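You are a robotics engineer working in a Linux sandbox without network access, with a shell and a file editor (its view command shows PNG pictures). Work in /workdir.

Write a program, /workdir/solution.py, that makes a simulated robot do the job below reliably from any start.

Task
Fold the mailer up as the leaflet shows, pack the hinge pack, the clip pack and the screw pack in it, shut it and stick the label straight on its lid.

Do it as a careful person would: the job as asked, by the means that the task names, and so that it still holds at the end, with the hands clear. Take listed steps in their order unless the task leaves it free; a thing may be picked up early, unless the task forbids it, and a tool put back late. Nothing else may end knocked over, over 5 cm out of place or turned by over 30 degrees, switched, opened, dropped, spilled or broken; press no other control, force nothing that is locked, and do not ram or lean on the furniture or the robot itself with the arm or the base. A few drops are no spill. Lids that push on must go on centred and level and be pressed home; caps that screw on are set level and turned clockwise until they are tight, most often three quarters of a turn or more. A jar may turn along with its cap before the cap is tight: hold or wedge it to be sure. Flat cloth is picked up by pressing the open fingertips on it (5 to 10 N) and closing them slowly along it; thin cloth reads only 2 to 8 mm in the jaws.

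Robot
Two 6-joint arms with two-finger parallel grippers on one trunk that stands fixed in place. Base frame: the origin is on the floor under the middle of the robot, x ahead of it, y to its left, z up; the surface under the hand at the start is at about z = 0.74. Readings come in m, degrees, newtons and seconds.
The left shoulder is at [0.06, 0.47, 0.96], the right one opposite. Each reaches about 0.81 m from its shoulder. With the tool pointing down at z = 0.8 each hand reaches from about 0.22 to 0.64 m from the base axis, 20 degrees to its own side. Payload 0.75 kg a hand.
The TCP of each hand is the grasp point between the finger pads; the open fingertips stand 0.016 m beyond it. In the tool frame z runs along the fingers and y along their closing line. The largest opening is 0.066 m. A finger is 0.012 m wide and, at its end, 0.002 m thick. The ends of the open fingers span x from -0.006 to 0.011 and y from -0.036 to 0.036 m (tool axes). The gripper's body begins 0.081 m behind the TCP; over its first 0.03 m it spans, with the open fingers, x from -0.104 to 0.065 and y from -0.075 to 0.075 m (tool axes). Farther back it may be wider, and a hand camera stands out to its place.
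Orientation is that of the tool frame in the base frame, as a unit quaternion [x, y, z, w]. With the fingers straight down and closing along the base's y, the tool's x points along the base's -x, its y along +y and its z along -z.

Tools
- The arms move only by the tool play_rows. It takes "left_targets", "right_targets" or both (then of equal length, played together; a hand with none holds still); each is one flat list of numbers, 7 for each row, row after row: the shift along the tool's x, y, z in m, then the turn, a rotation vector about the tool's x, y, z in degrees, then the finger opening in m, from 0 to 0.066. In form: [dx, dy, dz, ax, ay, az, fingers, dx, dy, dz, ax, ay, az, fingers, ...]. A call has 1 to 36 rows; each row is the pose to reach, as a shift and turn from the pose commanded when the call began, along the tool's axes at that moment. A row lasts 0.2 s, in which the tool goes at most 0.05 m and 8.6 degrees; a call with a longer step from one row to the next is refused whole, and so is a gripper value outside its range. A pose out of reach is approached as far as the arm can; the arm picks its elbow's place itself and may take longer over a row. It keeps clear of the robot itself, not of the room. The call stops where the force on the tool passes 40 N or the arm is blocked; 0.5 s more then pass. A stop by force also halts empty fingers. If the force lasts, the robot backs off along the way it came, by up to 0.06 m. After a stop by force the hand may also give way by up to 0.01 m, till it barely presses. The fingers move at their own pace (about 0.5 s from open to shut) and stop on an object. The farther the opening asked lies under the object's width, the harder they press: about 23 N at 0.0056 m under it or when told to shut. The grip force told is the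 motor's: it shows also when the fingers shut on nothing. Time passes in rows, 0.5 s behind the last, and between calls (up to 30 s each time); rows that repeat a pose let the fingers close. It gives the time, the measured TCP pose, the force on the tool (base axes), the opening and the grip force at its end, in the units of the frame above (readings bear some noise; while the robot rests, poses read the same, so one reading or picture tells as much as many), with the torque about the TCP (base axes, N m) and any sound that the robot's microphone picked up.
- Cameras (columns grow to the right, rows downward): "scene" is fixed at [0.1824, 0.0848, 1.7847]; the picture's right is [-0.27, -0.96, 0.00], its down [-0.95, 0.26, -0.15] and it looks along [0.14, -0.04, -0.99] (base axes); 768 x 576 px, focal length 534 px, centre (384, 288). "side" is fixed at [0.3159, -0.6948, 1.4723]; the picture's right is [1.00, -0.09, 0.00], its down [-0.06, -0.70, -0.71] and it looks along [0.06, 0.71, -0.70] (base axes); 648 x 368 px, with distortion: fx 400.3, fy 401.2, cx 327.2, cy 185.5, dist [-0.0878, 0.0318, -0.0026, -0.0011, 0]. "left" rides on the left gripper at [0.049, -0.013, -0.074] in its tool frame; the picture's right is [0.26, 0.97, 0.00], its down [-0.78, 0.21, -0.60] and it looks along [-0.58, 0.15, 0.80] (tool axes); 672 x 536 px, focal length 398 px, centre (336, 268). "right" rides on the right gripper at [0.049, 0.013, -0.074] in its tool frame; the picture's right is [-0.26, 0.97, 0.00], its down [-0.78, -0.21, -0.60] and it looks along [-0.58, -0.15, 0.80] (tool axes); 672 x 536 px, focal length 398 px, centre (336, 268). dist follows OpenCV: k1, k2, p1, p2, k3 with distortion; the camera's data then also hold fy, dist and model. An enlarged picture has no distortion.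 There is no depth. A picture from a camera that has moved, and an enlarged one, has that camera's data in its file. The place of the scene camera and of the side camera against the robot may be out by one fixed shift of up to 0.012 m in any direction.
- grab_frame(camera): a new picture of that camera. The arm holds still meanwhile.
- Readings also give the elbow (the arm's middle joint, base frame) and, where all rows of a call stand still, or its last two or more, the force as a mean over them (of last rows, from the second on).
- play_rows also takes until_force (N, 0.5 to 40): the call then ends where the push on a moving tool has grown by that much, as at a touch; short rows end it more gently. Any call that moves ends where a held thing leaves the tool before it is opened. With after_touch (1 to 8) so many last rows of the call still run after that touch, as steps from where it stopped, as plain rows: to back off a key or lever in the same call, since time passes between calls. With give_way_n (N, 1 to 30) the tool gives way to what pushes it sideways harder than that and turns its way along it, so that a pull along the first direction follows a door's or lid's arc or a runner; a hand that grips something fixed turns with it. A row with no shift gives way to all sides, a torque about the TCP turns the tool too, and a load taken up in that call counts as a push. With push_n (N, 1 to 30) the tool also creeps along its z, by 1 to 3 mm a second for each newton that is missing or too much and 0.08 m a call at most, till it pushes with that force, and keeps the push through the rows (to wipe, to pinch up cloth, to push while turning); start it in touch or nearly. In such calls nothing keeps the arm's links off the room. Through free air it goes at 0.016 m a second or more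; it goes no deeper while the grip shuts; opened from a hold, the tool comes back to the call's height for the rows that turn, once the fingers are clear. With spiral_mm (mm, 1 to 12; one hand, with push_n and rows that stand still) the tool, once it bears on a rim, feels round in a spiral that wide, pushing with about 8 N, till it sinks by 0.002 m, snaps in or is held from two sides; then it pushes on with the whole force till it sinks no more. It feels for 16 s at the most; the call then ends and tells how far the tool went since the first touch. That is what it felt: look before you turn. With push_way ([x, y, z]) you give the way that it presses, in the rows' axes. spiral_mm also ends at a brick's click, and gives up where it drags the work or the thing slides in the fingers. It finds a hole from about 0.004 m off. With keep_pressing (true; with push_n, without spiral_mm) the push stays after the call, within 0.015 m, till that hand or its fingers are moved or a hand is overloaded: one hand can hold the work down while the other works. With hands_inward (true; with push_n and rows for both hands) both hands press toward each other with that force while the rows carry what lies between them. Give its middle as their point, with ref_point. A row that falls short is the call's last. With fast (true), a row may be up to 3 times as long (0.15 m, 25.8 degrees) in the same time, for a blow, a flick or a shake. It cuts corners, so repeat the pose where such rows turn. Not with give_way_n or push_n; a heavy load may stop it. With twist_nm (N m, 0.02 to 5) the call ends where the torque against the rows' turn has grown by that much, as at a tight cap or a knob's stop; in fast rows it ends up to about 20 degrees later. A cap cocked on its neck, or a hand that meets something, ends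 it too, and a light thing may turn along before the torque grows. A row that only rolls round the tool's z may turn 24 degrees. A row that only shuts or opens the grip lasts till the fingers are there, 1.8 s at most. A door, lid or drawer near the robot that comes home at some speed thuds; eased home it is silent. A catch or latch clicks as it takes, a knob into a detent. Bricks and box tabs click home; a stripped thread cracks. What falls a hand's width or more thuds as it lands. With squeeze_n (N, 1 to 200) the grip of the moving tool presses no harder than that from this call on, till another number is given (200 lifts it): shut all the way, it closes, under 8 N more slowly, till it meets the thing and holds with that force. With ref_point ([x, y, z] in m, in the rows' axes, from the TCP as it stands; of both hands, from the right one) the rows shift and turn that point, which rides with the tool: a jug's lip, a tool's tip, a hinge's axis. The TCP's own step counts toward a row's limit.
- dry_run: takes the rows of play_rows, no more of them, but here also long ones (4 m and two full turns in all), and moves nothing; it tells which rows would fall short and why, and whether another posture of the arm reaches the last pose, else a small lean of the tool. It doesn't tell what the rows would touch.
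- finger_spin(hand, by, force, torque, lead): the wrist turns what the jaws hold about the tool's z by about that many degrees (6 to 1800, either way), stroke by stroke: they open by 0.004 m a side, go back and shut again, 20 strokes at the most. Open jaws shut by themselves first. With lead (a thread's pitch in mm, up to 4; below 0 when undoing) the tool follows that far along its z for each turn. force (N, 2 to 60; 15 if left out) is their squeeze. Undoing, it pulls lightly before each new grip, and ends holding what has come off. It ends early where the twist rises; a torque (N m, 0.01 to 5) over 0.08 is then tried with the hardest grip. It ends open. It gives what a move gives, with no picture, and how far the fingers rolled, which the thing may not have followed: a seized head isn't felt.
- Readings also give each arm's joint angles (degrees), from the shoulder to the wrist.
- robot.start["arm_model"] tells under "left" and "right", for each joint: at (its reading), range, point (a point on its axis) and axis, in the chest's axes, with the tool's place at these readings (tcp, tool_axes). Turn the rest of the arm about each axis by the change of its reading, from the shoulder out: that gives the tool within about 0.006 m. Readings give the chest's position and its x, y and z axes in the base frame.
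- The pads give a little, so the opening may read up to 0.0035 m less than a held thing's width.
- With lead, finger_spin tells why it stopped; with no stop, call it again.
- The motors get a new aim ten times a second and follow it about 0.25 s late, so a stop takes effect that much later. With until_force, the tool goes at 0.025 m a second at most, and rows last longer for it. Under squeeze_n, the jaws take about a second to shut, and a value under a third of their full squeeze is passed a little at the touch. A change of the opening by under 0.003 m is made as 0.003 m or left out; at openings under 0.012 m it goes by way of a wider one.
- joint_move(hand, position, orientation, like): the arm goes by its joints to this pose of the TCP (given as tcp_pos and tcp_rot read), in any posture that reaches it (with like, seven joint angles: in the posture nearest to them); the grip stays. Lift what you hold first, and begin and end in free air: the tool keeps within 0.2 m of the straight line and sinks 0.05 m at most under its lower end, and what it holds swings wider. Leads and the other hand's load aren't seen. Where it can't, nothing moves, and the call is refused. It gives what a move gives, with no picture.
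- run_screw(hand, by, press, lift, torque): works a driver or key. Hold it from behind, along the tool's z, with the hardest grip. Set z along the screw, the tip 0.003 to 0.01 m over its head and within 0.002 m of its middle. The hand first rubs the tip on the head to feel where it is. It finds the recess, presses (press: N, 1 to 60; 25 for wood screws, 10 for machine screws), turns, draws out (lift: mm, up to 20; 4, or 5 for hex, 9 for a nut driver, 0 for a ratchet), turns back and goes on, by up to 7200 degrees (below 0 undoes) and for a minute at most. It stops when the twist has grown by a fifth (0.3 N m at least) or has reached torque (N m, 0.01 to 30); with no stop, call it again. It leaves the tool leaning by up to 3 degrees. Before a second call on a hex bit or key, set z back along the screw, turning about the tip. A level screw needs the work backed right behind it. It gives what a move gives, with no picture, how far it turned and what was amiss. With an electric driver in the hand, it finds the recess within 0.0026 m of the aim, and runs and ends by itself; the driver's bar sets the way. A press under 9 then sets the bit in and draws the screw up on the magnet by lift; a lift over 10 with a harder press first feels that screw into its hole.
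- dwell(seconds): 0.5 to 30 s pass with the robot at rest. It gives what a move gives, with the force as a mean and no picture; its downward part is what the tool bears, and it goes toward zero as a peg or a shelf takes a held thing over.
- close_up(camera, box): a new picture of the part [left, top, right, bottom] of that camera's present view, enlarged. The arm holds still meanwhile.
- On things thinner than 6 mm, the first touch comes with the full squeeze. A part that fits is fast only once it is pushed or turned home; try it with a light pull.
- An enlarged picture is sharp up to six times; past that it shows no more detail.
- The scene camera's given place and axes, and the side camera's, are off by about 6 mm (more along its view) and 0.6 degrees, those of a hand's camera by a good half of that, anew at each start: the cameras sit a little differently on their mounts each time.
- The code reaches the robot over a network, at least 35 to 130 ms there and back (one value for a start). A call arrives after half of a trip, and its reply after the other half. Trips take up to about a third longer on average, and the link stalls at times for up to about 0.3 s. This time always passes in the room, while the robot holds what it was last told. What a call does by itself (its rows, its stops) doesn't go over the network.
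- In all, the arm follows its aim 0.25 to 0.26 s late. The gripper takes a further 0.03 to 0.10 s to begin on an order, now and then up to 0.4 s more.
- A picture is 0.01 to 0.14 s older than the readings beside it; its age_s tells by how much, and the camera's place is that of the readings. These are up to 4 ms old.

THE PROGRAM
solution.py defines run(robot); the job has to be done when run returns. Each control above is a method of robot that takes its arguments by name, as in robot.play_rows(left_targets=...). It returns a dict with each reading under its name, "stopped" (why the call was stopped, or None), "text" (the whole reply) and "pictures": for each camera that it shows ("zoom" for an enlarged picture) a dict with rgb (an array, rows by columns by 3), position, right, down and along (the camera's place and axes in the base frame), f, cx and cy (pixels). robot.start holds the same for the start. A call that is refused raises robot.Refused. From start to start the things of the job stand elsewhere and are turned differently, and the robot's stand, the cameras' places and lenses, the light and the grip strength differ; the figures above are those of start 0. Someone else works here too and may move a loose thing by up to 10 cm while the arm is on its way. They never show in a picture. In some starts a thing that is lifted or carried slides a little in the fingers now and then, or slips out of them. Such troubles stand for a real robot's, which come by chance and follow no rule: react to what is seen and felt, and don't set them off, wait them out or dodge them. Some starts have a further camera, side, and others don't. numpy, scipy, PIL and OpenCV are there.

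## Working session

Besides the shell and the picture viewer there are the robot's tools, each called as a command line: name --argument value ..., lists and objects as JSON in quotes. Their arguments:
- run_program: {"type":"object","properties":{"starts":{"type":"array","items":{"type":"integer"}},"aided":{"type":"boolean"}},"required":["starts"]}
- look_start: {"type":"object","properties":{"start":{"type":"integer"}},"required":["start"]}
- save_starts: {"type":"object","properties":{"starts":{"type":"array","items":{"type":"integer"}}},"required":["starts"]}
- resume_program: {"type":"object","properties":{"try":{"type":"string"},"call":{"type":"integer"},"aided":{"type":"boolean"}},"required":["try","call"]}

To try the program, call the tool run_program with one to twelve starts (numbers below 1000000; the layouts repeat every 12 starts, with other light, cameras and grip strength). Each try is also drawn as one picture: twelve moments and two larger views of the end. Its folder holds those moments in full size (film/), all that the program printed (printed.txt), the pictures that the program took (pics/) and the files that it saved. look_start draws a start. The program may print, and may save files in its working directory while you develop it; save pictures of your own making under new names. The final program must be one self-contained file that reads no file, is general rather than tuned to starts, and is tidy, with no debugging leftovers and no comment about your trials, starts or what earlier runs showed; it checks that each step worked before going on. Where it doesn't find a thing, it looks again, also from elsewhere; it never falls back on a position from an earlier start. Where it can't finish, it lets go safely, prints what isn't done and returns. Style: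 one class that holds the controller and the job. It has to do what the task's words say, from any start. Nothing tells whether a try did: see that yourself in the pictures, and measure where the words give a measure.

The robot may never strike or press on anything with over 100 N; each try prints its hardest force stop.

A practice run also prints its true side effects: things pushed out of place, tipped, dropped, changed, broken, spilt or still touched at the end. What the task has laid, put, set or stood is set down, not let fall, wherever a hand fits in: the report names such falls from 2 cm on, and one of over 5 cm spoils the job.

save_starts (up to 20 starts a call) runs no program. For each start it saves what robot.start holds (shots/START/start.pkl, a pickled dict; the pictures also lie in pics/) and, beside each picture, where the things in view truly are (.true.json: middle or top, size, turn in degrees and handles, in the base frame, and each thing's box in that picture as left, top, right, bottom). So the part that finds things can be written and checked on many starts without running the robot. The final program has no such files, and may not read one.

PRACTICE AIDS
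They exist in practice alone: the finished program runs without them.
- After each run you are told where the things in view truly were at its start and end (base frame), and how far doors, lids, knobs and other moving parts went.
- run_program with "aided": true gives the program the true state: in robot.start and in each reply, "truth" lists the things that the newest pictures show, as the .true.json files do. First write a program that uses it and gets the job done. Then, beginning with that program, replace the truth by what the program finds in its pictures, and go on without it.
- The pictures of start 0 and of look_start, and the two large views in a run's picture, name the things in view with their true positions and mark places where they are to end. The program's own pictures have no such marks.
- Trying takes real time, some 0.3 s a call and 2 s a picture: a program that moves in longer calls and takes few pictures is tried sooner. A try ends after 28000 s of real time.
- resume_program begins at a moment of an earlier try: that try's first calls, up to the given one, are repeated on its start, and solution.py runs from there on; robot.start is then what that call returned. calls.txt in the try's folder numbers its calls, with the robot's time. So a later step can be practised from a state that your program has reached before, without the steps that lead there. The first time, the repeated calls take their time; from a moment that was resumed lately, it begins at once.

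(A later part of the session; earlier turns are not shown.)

```bash
cd /workdir && wc -l src/*.py dev/*.py && cat src/a_head.py
```

```text
   311 src/a_head.py
   205 src/b_ctl.py
   200 src/c_cal.py
    93 src/c_see.py
    94 src/d_place.py
    97 src/dev.py
   173 src/e_fold.py
    73 dev/base.py
     2 dev/cal11.py
    20 dev/calan.py
    26 dev/calan2.py
    18 dev/calx.py
     7 dev/chk1.py
    16 dev/chk2.py
   112 dev/ctl.py
    47 dev/design_survey.py
    31 dev/dp.py
    16 dev/dry.py
    18 dev/e1.py
    22 dev/e10.py
    19 dev/e11.py
    29 dev/e12.py
    24 dev/e13.py
    27 dev/e14.py
    22 dev/e15.py
     8 dev/e16.py
     5 dev/e17.py
    20 dev/e18.py
    27 dev/e19.py
    24 dev/e2.py
     5 dev/e20.py
    13 dev/e21.py
    15 dev/e3.py
    24 dev/e4.py
    15 dev/e5.py
     5 dev/e6.py
    12 dev/e7.py
     4 dev/e8.py
    16 dev/e9.py
    24 dev/fing.py
    22 dev/fr.py
    72 dev/geo.py
    32 dev/kin.py
    15 dev/kp.py
     8 dev/mont.py
     7 dev/off.py
    96 dev/old_swivel.py
    34 dev/sim.py
    16 dev/vfit.py
    48 dev/vis.py
  2269 total
"""Fold a roll-end mailer, pack three packs in it, shut it and label it."""
from itertools import product

import cv2
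import numpy as np
from scipy.ndimage import map_coordinates
from scipy.optimize import least_squares
from scipy.spatial.transform import Rotation

A = np.array
HANDS = ("left", "right")
SIDE = {"left": -1, "right": 1}     # the end of the mailer (sign of its x) that a hand serves
OTHER = {"left": "right", "right": "left"}

# Lengths are in mm and angles in degrees. The mailer's frame has its origin on the table
# under the middle of the floor, x along the long side and y towards the lid.
TABLE = 740.0
TIP = A([1.5, 0, 16])               # middle of the finger ends, in the tool frame
JOINT_MIN = A([-175, -104, 2, -175, 0, -175.0])
JOINT_MAX = A([175, 70, 178, 175, 126, 175.0])
STIFFNESS = A([43, 265, 227, 10.4, 37, 10.4])   # N m per radian
# How far out an arm may be: its joint zeros, its shoulder, the seat of its fingers and its camera's mount.
ARM_SPREAD = A([1, 0.7, 0.7, 3, 3, 4, 5, 5, 3, 2.5, 2.5, 2.5, 0.4, 0.4, 0.1, 4, 4, 4, 1, 1, 1])
# A finger: half its width and its thickness at the end, and the slopes of its four faces.
FINGER = (4.92, 2.02, 0.09, 0.425, 0.35, 0.2)
# A hand as boxes, from its fingertips: three stretches of the shut fingers, rail, the two cameras, body.
HAND_BOXES = A([((-10, -9, -20), (8, 9, 0)), ((-20, -20, -50), (14, 20, -20)), ((-30, -36, -97), (20, 36, -50)),
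                ((-35, -76, -125), (20, 76, -97)), ((30, -24, -112), (64, 24, -82)), ((-115, -22, -160), (-40, 22, -97)),
                ((-38, -32, -250), (38, 32, -125))])
HAND = np.vstack([np.stack(np.meshgrid(*(np.linspace(a, b, 2 + (b - a) // 20) for a, b in zip(*box))), -1).reshape(-1, 3)
                  for box in HAND_BOXES])
# What stands round the work place: the edge of the robot's stand and the leaflet.
ROOM = A([(180, y, 833) for y in range(-600, 600, 15)]
         + [(615 + 0.45 * z, y, TABLE + z) for y in range(-300, 300, 20) for z in range(0, 260, 20)])
# Azimuth, pitch, roll and place of the right hand for calibration; the left hand mirrors them.
SURVEY = [(230, 80, 0, 160, 140, 70), (200, 50, 0, -40, 100, 110), (110, 60, -120, 180, -20, 150),
          (160, 80, 30, 160, -60, 80), (160, 40, 150, 220, -20, 150), (220, 40, 150, 140, 20, 150),
          (140, 50, 120, -80, 160, 110), (110, 50, 0, 40, 20, 110)]
UP = A([0, 0, 1.0])
SET = 0.6                           # the share of a fold that a crease keeps when it is held a while
HOME = A([338, -15.0])              # where the middle of the mailer's floor is brought


def turn(axis, angle):
    c, s = np.cos(np.radians(angle)), np.sin(np.radians(angle))
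    return A({"x": [[1, 0, 0], [0, c, -s], [0, s, c]], "y": [[c, 0, s], [0, 1, 0], [-s, 0, c]],
              "z": [[c, -s, 0], [s, c, 0], [0, 0, 1]]}[axis])


def rotation(vector):
    return Rotation.from_rotvec(vector, degrees=True).as_matrix()


def rotvec(matrix):
    return Rotation.from_matrix(matrix).as_rotvec(degrees=True)


def norm(v):
    return np.linalg.norm(v, axis=-1)


def unit(v):
    return v / (norm(v)[..., None] + 1e-9)


def wrap(angle, period=360):
    return (angle + period / 2) % period - period / 2


def chain(hand, q):
    """Joint axes, joint points, fingertip place and tool axes for six joint angles."""
    m = SIDE[hand]
    shoulder = A([60, -470.0 * m, 960])
    r0 = turn("z", m * q[0])
    r1 = r0 @ turn("y", q[1])
    r2 = r1 @ turn("y", q[2])
    r3 = r2 @ turn("z", m * q[3])
    tool = r3 @ turn("y", q[4]) @ turn("z", m * q[5])
    elbow = shoulder + r1 @ A([60, 0, 300.0])
    wrist = elbow + 300 * r2[:, 2]
    axes = A([[0, 0, m], r0[:, 1], r0[:, 1], m * r2[:, 2], r3[:, 1], m * tool[:, 2]])
    return axes, A([shoulder, shoulder, elbow, wrist, wrist, wrist]), wrist + tool @ (TIP + [0, 0, 200]), tool


def forward(hand, q):
    return chain(hand, q)[2:]


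def inverse(hand, place, tool):
    """The joint angles that put the fingertips there, with the elbow up and the wrist bent down, or None."""
    m = SIDE[hand]
    w = place - tool @ (TIP + [0, 0, 200]) - [60, -470.0 * m, 960]
    upper, out = np.hypot(60, 300), np.hypot(w[0], w[1])
    c = (w @ w - upper ** 2 - 300 ** 2) / (600 * upper)
    if abs(c) > 1:
        return None
    bend, kink = np.arccos(c), np.arctan2(60, 300)
    lean = np.arctan2(out, w[2]) - np.arctan2(300 * np.sin(bend), upper + 300 * np.cos(bend))
    q0, q1, q2 = np.degrees([np.arctan2(w[1], w[0]), lean - kink, bend + kink])
    r = (turn("z", q0) @ turn("y", q1 + q2)).T @ tool
    q3, q4, q5 = np.degrees([np.arctan2(r[1, 2], r[0, 2]), np.arccos(np.clip(r[2, 2], -1, 1)), np.arctan2(r[2, 1], -r[2, 0])])
    q = A([m * q0, q1, q2, m * q3, q4, m * q5])
    return q if (q >= JOINT_MIN).all() and (q <= JOINT_MAX).all() else None


def yielding(hand, q, force):
    """Per joint: how far it yields to gravity and to the tool's push, and its friction band."""
    axes, points, tip, tool = chain(hand, q)
    shoulder, elbow, wrist = points[1:4]
    masses = [(1, 0.8, shoulder + 0.7 * (elbow - shoulder)), (2, 0.55, elbow + 0.6 * (wrist - elbow)),
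              (4, 0.15, wrist + 45 * tool[:, 2]), (5, 0.59, wrist + tool @ A([-27, 0, 111]))]
    load = np.zeros(6)
    for last, mass, centre in masses:
        load[:last + 1] += (axes * np.cross(centre - points, [0, 0, -0.00981 * mass])).sum(1)[:last + 1]
    push = (axes * np.cross(tip - points, force / 1000)).sum(1)
    sag = A([0, 0.175, 0.183, 0.35, 0.22, 0]) * load
    band = A([0.27, 0.155, 0.122, 0.17, 0.17, 0.29]) + A([0, 0.091, 0.112, 0, 0, 0]) * abs(load)
    return sag - np.degrees(push / STIFFNESS), band


def pointing(azimuth, pitch, roll=0):
    """Tool axes that point at that azimuth and so far below level; at roll 0 the jaws close level."""
    return turn("z", azimuth) @ turn("y", 90 + pitch) @ turn("z", roll)


def clearance(points, place, tool, opening=0):
    """How far a hand in this pose stays from the nearest of these points."""
    points = (points - place) @ tool
    wider = np.outer([1, 1, 1, 0, 0, 0, 0], [0, opening / 2, 0])
    beyond = np.maximum(HAND_BOXES[:, 0] - wider - points[:, None], points[:, None] - HAND_BOXES[:, 1] - wider)
    return norm(beyond.clip(0)).min()


def posed(hand, place, azimuth, pitch, roll=0):
    """A place and tool axes given for the right hand, mirrored if it is the left one."""
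    m = SIDE[hand]
    return A(place, float) * [m, 1, 1], pointing(90 + m * (azimuth - 90), pitch, m * roll)


# The die-cut blank: half its outline, and the slots in its floor.
HALF = [(0, -98), (6, -99.5), (10, -104), (11.5, -109), (95.5, -109), (95.5, -107.3), (119.5, -105.5),
        (145, -91.5), (145, -60.5), (140.5, -56.5), (98, -56.5), (98, -54), (104, -55.3), (153.3, -55.3),
        (153.3, -51.8), (160.5, -51.5), (212.7, -48.5), (212.7, -39), (215.7, -36.5), (215.7, -20),
        (212.7, -17.5), (212.7, 17.5), (215.7, 20), (215.7, 36.5), (212.7, 39), (212.7, 48.5), (160.5, 51.5),
        (153.3, 51.8), (153.3, 55.3), (104, 55.3), (98, 54), (98, 56.5), (140.5, 56.5), (145, 60.5), (145, 91.5),
        (119.5, 105.5), (95.5, 107.3), (95.5, 109), (87.5, 109), (87.5, 111), (99, 114), (108, 120.5),
        (116.5, 130), (126, 143), (132.7, 155), (132.7, 190.5), (87.5, 206), (87.5, 213), (82, 213), (82, 238),
        (80.5, 246), (75.5, 253.5), (68.5, 258.5), (60, 260.5), (0, 260.5)]
OUTLINE = A(HALF + [(-x, y) for x, y in HALF[-2:0:-1]])
SLOTS = [A([(x - 2.2, y - 11), (x - 2.2, y + 11), (x + 2.2, y + 11), (x + 2.2, y - 11)])
         for x in (-91.3, 91.3) for y in (-28, 28)]


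# The panels of the right half: parent, a point of the crease, the way outward from it, and the outline.
SHAPES = {
    "floor": (None, (0, 0), (0, 0), [(98, -54), (98, 54)]),
    "front": ("floor", (0, -54), (0, -1), [(0, -98), (6, -99.5), (11.5, -109), (95.5, -109), (95.5, -54)]),
    "back": ("floor", (0, 54), (0, 1), [(95.5, 54), (95.5, 109)]),
    "lid": ("back", (0, 109), (0, 1), [(87.5, 109), (87.5, 213)]),
    "tuck": ("lid", (0, 213), (0, 1), [(82, 213), (82, 238), (80.5, 246), (75.5, 253.5), (68.5, 258.5), (60, 260.5)]),
    "front ear": ("front", (95.5, 0), (1, 0), [(95.5, -107.3), (119.5, -105.5), (145, -91.5), (145, -60.5),
                                               (140.5, -56.5), (95.5, -56.5)]),
    "back ear": ("back", (95.5, 0), (1, 0), [(95.5, 56.5), (140.5, 56.5), (145, 60.5), (145, 91.5), (119.5, 105.5),
                                             (95.5, 107.3)]),
    "wing": ("lid", (87.5, 0), (1, 0), [(87.5, 111), (99, 114), (108, 120.5), (116.5, 130), (126, 143), (132.7, 155),
                                        (132.7, 190.5), (87.5, 206)]),
    "outer": ("floor", (98, 0), (1, 0), [(98, -55), (153.3, -55.3), (153.3, 55.3), (98, 55)]),
    "top": ("outer", (153.3, 0), (1, 0), [(153.3, -51.8), (160.3, -51.5), (160.3, 51.5), (153.3, 51.8)]),
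    "inner": ("top", (160.3, 0), (1, 0), [(160.3, -51.5), (212.7, -48.5), (212.7, 48.5), (160.3, 51.5)]),
}


def flat_panels():
    """Each panel's parent, hinge point, way outward and outline; side panels go by (name, side)."""
    found = {}
    for name, (parent, point, outward, outline) in SHAPES.items():
        for side in ((-1, 1) if outward[0] else (0,)):
            key, flip = ((name, side), [side, 1]) if side else (name, [1, 1])
            shape = A(outline) * flip if side else np.vstack([outline, A(outline)[::-1] * [-1, 1]])
            found[key] = (parent if parent in found else (parent, side), np.r_[A(point) * flip, 1.5], A(outward) * flip, shape)
    return found


PANELS = flat_panels()
# The cut edges of each panel, as pairs of points in the middle of the card's thickness.
CUTS = {key: A([[(*a, 1.5), (*b, 1.5)] for a, b in zip(shape, np.roll(shape, -1, 0))
                if norm(b - a) > 4 and cv2.pointPolygonTest(OUTLINE.astype(np.float32), tuple((a + b) / 2), True) < 1.5]).reshape(-1, 2, 3)
        for key, (*_, shape) in PANELS.items()}


def dots(shape, pitch):
    """Points that cover a polygon."""
    low, high = shape.min(0), shape.max(0)
    grid = product(*(np.linspace(a, b, 2 + int((b - a) / pitch)) for a, b in zip(low, high)))
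    return A([*shape, *(p for p in grid if cv2.pointPolygonTest(shape.astype(np.float32), p, True) > -1)])


DOTS = {key: dots(shape, 12) for key, (*_, shape) in PANELS.items()}
# Points round each panel: the panel's number, the place on the flat blank and the way along the rim.
RIM_PANEL, RIM, RIM_ALONG = map(A, zip(*(
    (k, [*point, 1.5], [*unit(b - a), 0]) for k, (*_, shape) in enumerate(PANELS.values())
    for a, b in zip(shape, np.roll(shape, -1, 0)) for point in np.linspace(a, b, 1 + round(norm(b - a) / 5))[1:-1])))


def panels(folds):
    """Axes, shift and flat outline of each panel for these crease angles."""
    found = {}
    for key, (parent, hinge, outward, shape) in PANELS.items():
        axes, shift = found.get(parent, (np.eye(3), np.zeros(3)))[:2]
        fold = turn("y", -outward[0] * folds.get(key, 0)) if outward[0] else turn("x", outward[1] * folds.get(key, 0))
        found[key] = (axes @ fold, shift + axes @ (hinge - fold @ hinge), shape)
    return found


def spot(folds, panel, x, y, z=1.5):
    """Where a point of the flat blank comes to lie."""
    axes, shift, _ = panels(folds)[panel]
    return axes @ [x, y, z] + shift


# Strokes of the right hand that fold a panel; the left hand mirrors them. Each row: the crease's angle; the
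# point that the finger touches, as on the flat blank; azimuth, pitch and roll of the hand; its opening; its push.
PAGE = [(0, 104, 180, 9.7, 180, 36, 90, 66, 0), (10, 104.5, 179, 16, 173, 24, 72, 66, 0.8),
        (20, 105, 178, 18.5, 171, 16, 60, 66, 1.1), (50, 105, 178, 18.5, 172, 16, 35, 66, 1.1),
        (90, 105, 178, 18.5, 168, 16, 10, 66, 1.1)]
BACK = [(40, 80, 185, 3, 187, 8, 45, 0, 1), (70, 80, 185, 5, 200, 10, 30, 0, 1), (90, 80, 185, 5, 205, 15, 20, 0, 1),
        (130, 80, 185, 6, 203, 35, 0, 0, 1), (170, 80, 185, 7, 198, 55, 0, 0, 1)]
FRONT = [(20, -25, -97, -14.5, 135, 76, 135, 66, 2.3), (50, -25, -92, -7, 135, 76, 135, 66, 2.3),
         (75, -25, -91, 0, 135, 76, 135, 66, 2.8), (90, -25, -92, 0, 125, 73, 126, 66, 3.2),
         (160, -25, -94, 0, 108, 60, 110, 66, 3.2)]
EARS = {"front ear": [(0, 133, -81, -3, 178, 42, 120, 0, 0.9), (45, 133, -81, -2.5, 172, 41, 120, 0, 0.9),
                      (90, 133, -81, -2.5, 174, 41, 115, 0, 0.9), (120, 133, -81, -2.5, 180, 44, 105, 0, 0.9),
                      (150, 133, -81, -2.5, 188, 44, 120, 0, 0.9)],
        "back ear": [(0, 133, 81, -3, 202, 47, 100, 0, 0.9), (45, 133, 81, -2.5, 188, 40, 100, 0, 0.9),
                     (90, 133, 81, -2.5, 172, 39, 80, 0, 0.9), (150, 133, 81, -2.5, 157, 39, 80, 0, 0.9)]}
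NUDGE = {"front": [(0, 76, -92, -3, 158, 44, 120, 0, 0.6)], "back": [(0, 78, 92, -3, 205, 47, 100, 0, 0.6)]}
# Strokes that fold a side, in the plane across its creases. Each row: x and z of the finger that works; pitch
# and opening of the hand; the push along x and z. RAISE works with the lower finger and ROLL with the upper one.
RAISE = [(216, 45, 80, 66, 0, 0), (216, 7, 80, 66, 0, 0), (203, 8, 80, 66, -0.8, 0), (196, 19, 80, 66, -1.5, 0.3),
         (186, 30, 80, 66, -1.5, 0.3), (162, 59, 78, 66, -1.2, 0.1), (131, 81, 72, 50, -1.1, -0.1),
         (95, 88, 69, 40, -1, -0.5), (66, 81, 69, 36, -1, -1), (58, 66, 69, 36, -0.7, -1.6), (57, 52, 69, 36, -0.3, -1.7)]
ROLL = [(152, 100, 69, 40, 0, 0), (140, 67, 69, 40, 0, 0), (128, 67, 69, 40, -0.5, 0), (105, 72, 69, 40, -1.2, -0.3),
        (83, 69, 72, 34, -1.2, -2), (78, 60, 78, 29, -0.6, -4.5), (77, 52, 82, 27, 0, -5), (77, 43, 86, 25, 0.3, -4.5),
        (79, 35, 88, 22, 0.3, -3.5), (84, 31, 89, 16, 0, -3), (89, 30, 89, 11, 0, -3)]


def blank_edges():
    """Points on the blank's plain edges, their outward normals, and which of them belong to slots."""
    points, normals, slot = [], [], []
    for k, polygon in enumerate([OUTLINE] + SLOTS):
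        for a, b in zip(polygon, np.roll(polygon, -1, 0)):
            length, (x, y) = norm(b - a), abs(a + b) / 2
            if length < 8 or x > 214 or (97 < x < 146 and 53 < y < 58):
                continue
            t = (b - a) / length
            for u in np.linspace(2, length - 2, max(2, int(length / 4))):
                points.append([*(a + t * u), 3])
                normals.append([t[1], -t[0], 0])
                slot.append(k > 0)
    return A(points), A(normals), A(slot)


EDGE, EDGE_OUT, EDGE_SLOT = blank_edges()


class View:
    """A picture with its pinhole camera: axes (right, down, along as columns) and place."""

    def __init__(self, picture):
        self.rgb = picture["rgb"]
        self.f, self.centre = picture["f"], A([picture["cx"], picture["cy"]])
        u, _, v = np.linalg.svd(np.c_[picture["right"], picture["down"], picture["along"]])
        self.axes, self.place = u @ v, 1000 * A(picture["position"], float)
        self.soft = cv2.GaussianBlur(self.rgb.astype(np.float32), (0, 0), 0.7)

    def pixel(self, points):
        q = (points - self.place) @ self.axes
        return self.centre + self.f * q[..., :2] / np.maximum(q[..., 2:], 1.0)

    def point(self, pixels, height):
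        """Where the rays through these pixels meet a level plane."""
        ray = np.concatenate([(pixels - self.centre) / self.f, np.ones_like(pixels[..., :1])], -1) @ self.axes.T
        return self.place + ray * (height - self.place[2]) / ray[..., 2:]

    def holds(self, pixels, margin=4):
        return ((pixels > margin) & (pixels < A(self.rgb.shape[1::-1]) - margin)).all(-1)

    def edges(self, image, points, along, outward, reach, hidden=None, ridge=False):
        """Seeks the sharpest fall of `image` across each edge point, or its ridge, within `reach` pixels.

        Gives the pixels found, the edge normals in the picture and the size of the fall."""
        at = self.pixel(points)
        t = self.pixel(points + along) - at
        n = np.c_[t[:, 1], -t[:, 0]] / (norm(t)[:, None] + 1e-9)
        n *= np.sign(((self.pixel(points + outward) - at) * n).sum(1))[:, None]
        steps = np.arange(-reach - 2, reach + 2.01, 0.5)
        where = (at[:, None] + n[:, None] * steps[:, None] - 0.5).transpose(2, 0, 1)[::-1]
        value = map_coordinates(image, where, order=1, mode="nearest")
        fall, steps = value[:, 2:-2] if ridge else value[:, :-4] - value[:, 4:], steps[2:-2]
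        if hidden is not None:
            fall *= map_coordinates(hidden, where, order=0, mode="nearest")[:, 2:-2] == 0
        j = np.argmax(fall[:, 1:-1] * (1 - 0.3 * (steps[1:-1] / (reach + 1)) ** 2), 1) + 1
        before, peak, after = (fall[np.arange(len(j)), j + k] for k in (-1, 0, 1))
        shift = steps[j] + 0.5 * np.clip((before - after) / (2 * (before - 2 * peak + after) - 1e-9), -1, 1)
        return at + n * shift[:, None], n, peak * (self.holds(at) & (abs(shift) < reach))


class Trouble(Exception):
    """A step could not be done."""
```

```bash
cd /workdir && cat src/b_ctl.py
```

```text
class Job:
    # ------------------------------------------------------------------ the arms
    def __init__(self, robot):
        self.robot, self.now = robot, robot.start
        self.table = TABLE
        self.origin, self.yaw = A([350, 0, TABLE]), -90.0       # the mailer's frame
        self.zero = {h: np.zeros(6) for h in HANDS}             # true less read joint angles
        self.mount = {h: np.zeros(6) for h in HANDS}            # true less told place of a hand camera
        self.scene_fix = np.zeros(6)
        self.shift = {h: np.zeros(3) for h in HANDS}            # true less told place of a shoulder
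        self.wrist = {h: np.zeros(6) for h in HANDS}            # true less told seat of the fingers
        self.folds = dict.fromkeys(list(PANELS)[1:], 0.0)       # the angle of each crease
        self.room = ROOM                                        # points on other things, in the base frame
        self.grip = {h: 66.0 for h in HANDS}
        self.sent, self.goal, self.way, self.trim, self.push = {}, {}, {}, {}, {}
        self.adrift = set()                                     # hands whose command is not exactly known
        for h in HANDS:
            self.rest(h)
        self.scene = View(robot.start["pictures"]["scene"])

    def call(self, name, **arguments):
        reply = getattr(self.robot, name)(**arguments)
        if "left_tcp_pos" in reply:
            self.now = reply
        return reply

    def reading(self, h):
        tool = Rotation.from_quat(self.now[h + "_tcp_rot"]).as_matrix()
        return 1000 * A(self.now[h + "_tcp_pos"]) + tool @ TIP, tool

    def joints(self, h):
        """The joint angles as read, refined by the finer reading of the tool's pose."""
        coarse = np.delete(A(self.now[h + "_joint angles"], float), 2)
        fine = inverse(h, *self.reading(h))
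        return fine if fine is not None and abs(fine - coarse).max() < 1 else coarse

    def opening(self, h):
        return 1000 * self.now[h + "_opening"]

    def rest(self, h):
        """Takes the arm's present pose as its command, as the robot does after a stop."""
        self.sent[h], self.goal[h] = self.reading(h), self.joints(h)
        self.way[h], self.trim[h], self.push[h] = np.zeros(6), np.zeros(6), np.zeros(3)
        self.adrift.add(h)

    def anchor(self, h):
        """Rows are relative; in free air, this gives the hand the command that it is thought to have."""
        place, tool = self.sent[h]
        self.call("joint_move", hand=h, position=((place - tool @ TIP) / 1000).tolist(),
                  orientation=Rotation.from_matrix(tool).as_quat().tolist(), like=np.insert(self.goal[h], 2, 0).tolist())
        self.adrift.discard(h)

    def world(self, place):
        return self.origin + A(place, float) @ turn("z", self.yaw).T

    def local(self, place):
        return (A(place, float) - self.origin) @ turn("z", self.yaw)

    def true_pose(self, h, q):
        place, tool = forward(h, q + self.zero[h])
        return place + self.shift[h] + tool @ self.wrist[h][:3], tool @ rotation(self.wrist[h][3:])

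    def pose_at(self, h, q):
        place, tool = self.true_pose(h, q)
        return self.local(place), turn("z", -self.yaw) @ tool

    def pose(self, h):
        """Where the fingertips truly are, in the mailer's frame."""
        return self.pose_at(h, self.joints(h))

    def aim(self, h):
        return self.pose_at(h, self.goal[h])

    def lag(self, h):
        return self.pose(h)[0] - self.aim(h)[0]

    def solve(self, h, place, tool):
        tool = turn("z", self.yaw) @ tool @ rotation(-self.wrist[h][3:])
        q = inverse(h, self.world(place) - self.shift[h] - tool @ self.wrist[h][:3], tool)
        return None if q is None else q - self.zero[h]

    def easy(self, h, place, tool):
        """Whether a pose lies well within reach, with the wrist bent enough to be steered."""
        q = self.solve(h, place, tool)
        return q is not None and q[2] > 34 and q[4] > 24

    def path(self, h, stops, step=30, swing=6.5):
        """Rows (joints, opening, push) through stops of (place, tool axes, opening, push); None keeps one."""
        rows = []
        last = [*self.aim(h), self.grip[h], self.push[h]]
        for stop in stops:
            stop = list(stop) + [None] * 4
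            new = [a if b is None else A(b, float) for a, b in zip(last, stop)]
            spin = rotvec(last[1].T @ new[1])
            n = int(np.ceil(max(1, norm(new[0] - last[0]) / step, norm(spin) / swing, norm(new[3] - last[3]) / 4) - 1e-3))
            for u in np.arange(1, n + 1) / n:
                place = last[0] + u * (new[0] - last[0])
                q = self.solve(h, place, last[1] @ rotation(u * spin))
                if q is None:
                    raise Trouble(f"the {h} hand cannot reach {np.round(self.world(place))}")
                rows.append((q, float(new[2]), last[3] + u * (new[3] - last[3])))
            last = new
        return rows

    @staticmethod
    def sweep(h, q0, q1):
        """Joint angles, row by row, of a quick move through free air."""
        places, tools = zip(*(forward(h, q) for q in np.linspace(q0, q1, 11)))
        pace = max(norm(np.diff(places, axis=0)).max() / 72,
                   max(norm(rotvec(a.T @ b)) for a, b in zip(tools, tools[1:])) / 17)
        n = int(np.ceil(10 * pace)) + 1
        return [q0 + u * (q1 - q0) for u in (np.r_[0.5, np.arange(1.5, n - 1), n - 1] / (n - 1) if n > 1 else [1])]

    def obstacles(self, h):
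        """Points on all that a hand has to keep clear of."""
        card = np.vstack([DOTS[key] @ axes[:, :2].T + shift + 1.5 * axes[:, 2]
                          for key, (axes, shift, _) in panels(self.folds).items()])
        place, tool = self.aim(OTHER[h])
        return np.vstack([card[card[:, 2] > 6], place + HAND @ tool.T, self.local(self.room)])

    def route(self, h, place, tool, grip=None):
        """Rows that take the arm by its joints to a pose, with a detour where the direct way is not clear."""
        grip = self.grip[h] if grip is None else grip
        start, goal, points = self.goal[h], self.solve(h, place, tool), self.obstacles(h)
        if goal is None:
            raise Trouble(f"the {h} hand cannot reach {np.round(self.world(place))}")

        def near(q):
            place, tool = self.pose_at(h, q)
            ways = [(0, 0, 70), (0, -50, 90), (90 * SIDE[h], -30, 60), -90 * tool[:, 2], (0, -40, 170), (120 * SIDE[h], -60, 150)]
            return [q] + [v for v in (self.solve(h, place + way, tool) for way in ways) if v is not None]

        def risk(q0, q1):
            count = 2 + int(abs(q1 - q0).max() / 3)
            poses = [self.pose_at(h, q) for q in np.linspace(q0, q1, count)[1:-1]]
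            return sum(max(0, 22 - min(clearance(points, *pose, max(grip, self.grip[h])), pose[0][2] + 5)) ** 2 / 20
                       for pose in poses) + abs(q1 - q0).max() / 30

        legs = [(start, goal)]
        if risk(start, goal) > abs(goal - start).max() / 30 + 3:
            outs, ins = ([(risk(q, v), v) for v in near(q)] for q in (start, goal))
            (_, out), (_, into) = min(product(outs, ins), key=lambda p: p[0][0] + p[1][0] + risk(p[0][1], p[1][1]))
            legs = [(a, b) for a, b in ((start, out), (out, into), (into, goal)) if a is not b]
        rows = [q for a, b in legs for q in [*self.sweep(h, a, b), b]][:-1]
        return [(q, grip, np.zeros(3)) for q in rows]

    def play(self, plans, ways=None, **options):
        """Plays rows for one hand or both, with each joint's sag and friction made up for."""
        count = max(map(len, plans.values()))
        for first in range(0, count, 36):
            targets = {}
            for h, plan in plans.items():
                origin, axes = self.sent[h]
                origin, targets[h + "_targets"] = origin - axes @ TIP, []
                for k in range(first, min(first + 36, count)):
                    q, self.grip[h], self.push[h] = plan[min(k, len(plan) - 1)]
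                    self.way[h] = ways[h] if ways else np.clip(self.way[h] + (q - self.goal[h]) / 0.1, -1, 1)
                    self.goal[h] = q
                    sag, band = yielding(h, q, turn("z", self.yaw) @ self.push[h])
                    place, tool = self.sent[h] = forward(h, q - sag + band * self.way[h] + self.trim[h])
                    shift = (place - tool @ TIP - origin) @ axes / 1000
                    targets[h + "_targets"] += [*map(float, shift), *map(float, rotvec(axes.T @ tool)),
                                                float(np.clip(self.grip[h] / 1000, 0, 0.066))]
            reply = self.call("play_rows", **targets, **options)
            astray = any(norm(self.lag(h)) > 35 + 5 * norm(self.push[h][:2]) for h in plans)
            if reply["stopped"] or "out of reach" in reply["text"] or astray:
                for h in HANDS if reply["stopped"] else plans:
                    self.rest(h)
                raise Trouble(reply["stopped"] or "a hand fell short of its way")

    def go(self, h, *stops, step=30, swing=6.5, **options):
        """Takes a hand through stops. If the other holds the mailer down, it takes up the sideways push."""
        plans, other = {h: self.path(h, stops, step, swing)}, OTHER[h]
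        if self.push[other][2] < -10:
            plans[other] = [(self.goal[other], self.grip[other], np.r_[-0.8 * push[:2], self.push[other][2]])
                            for *_, push in plans[h]]
        self.play(plans, **options)

    def fly(self, **poses):
        """Takes hands through free air to (place, tool axes[, opening])."""
        for h in poses:
            self.trim[h] = np.zeros(6)
        self.play({h: self.route(h, *pose) for h, pose in poses.items()}, fast=True)
        for h in self.adrift & set(poses):
            self.anchor(h)

    def settle(self, *hands, within=0.8, tries=4):
        """Trims the command of hands in free air till they stand where they should."""
        for _ in range(tries):
            plans, ways = {}, {}
            for h in (h for h in hands if norm(self.lag(h)) > within):
                error = self.goal[h] - self.joints(h)
                error *= abs(error) > [0.04, 0.04, 0.05, 0.1, 0.1, 0.3]
                back = (error != 0) & (error * self.way[h] <= 0)
                self.trim[h] = self.trim[h] + np.clip(np.where(back, 0.5, 1) * error, -1, 1)
                plans[h], ways[h] = [(self.goal[h], self.grip[h], self.push[h])], np.where(back, np.sign(error), self.way[h])
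            if not plans:
                break
            self.play(plans, ways)

    def park(self, *hands):
        """Takes hands up and aside, out of the scene camera's way."""
        self.fly(**{h: (self.local([300, -400 * SIDE[h], self.table + 230]),
                        pointing(55 * SIDE[h] - self.yaw, 75)) for h in hands})
```

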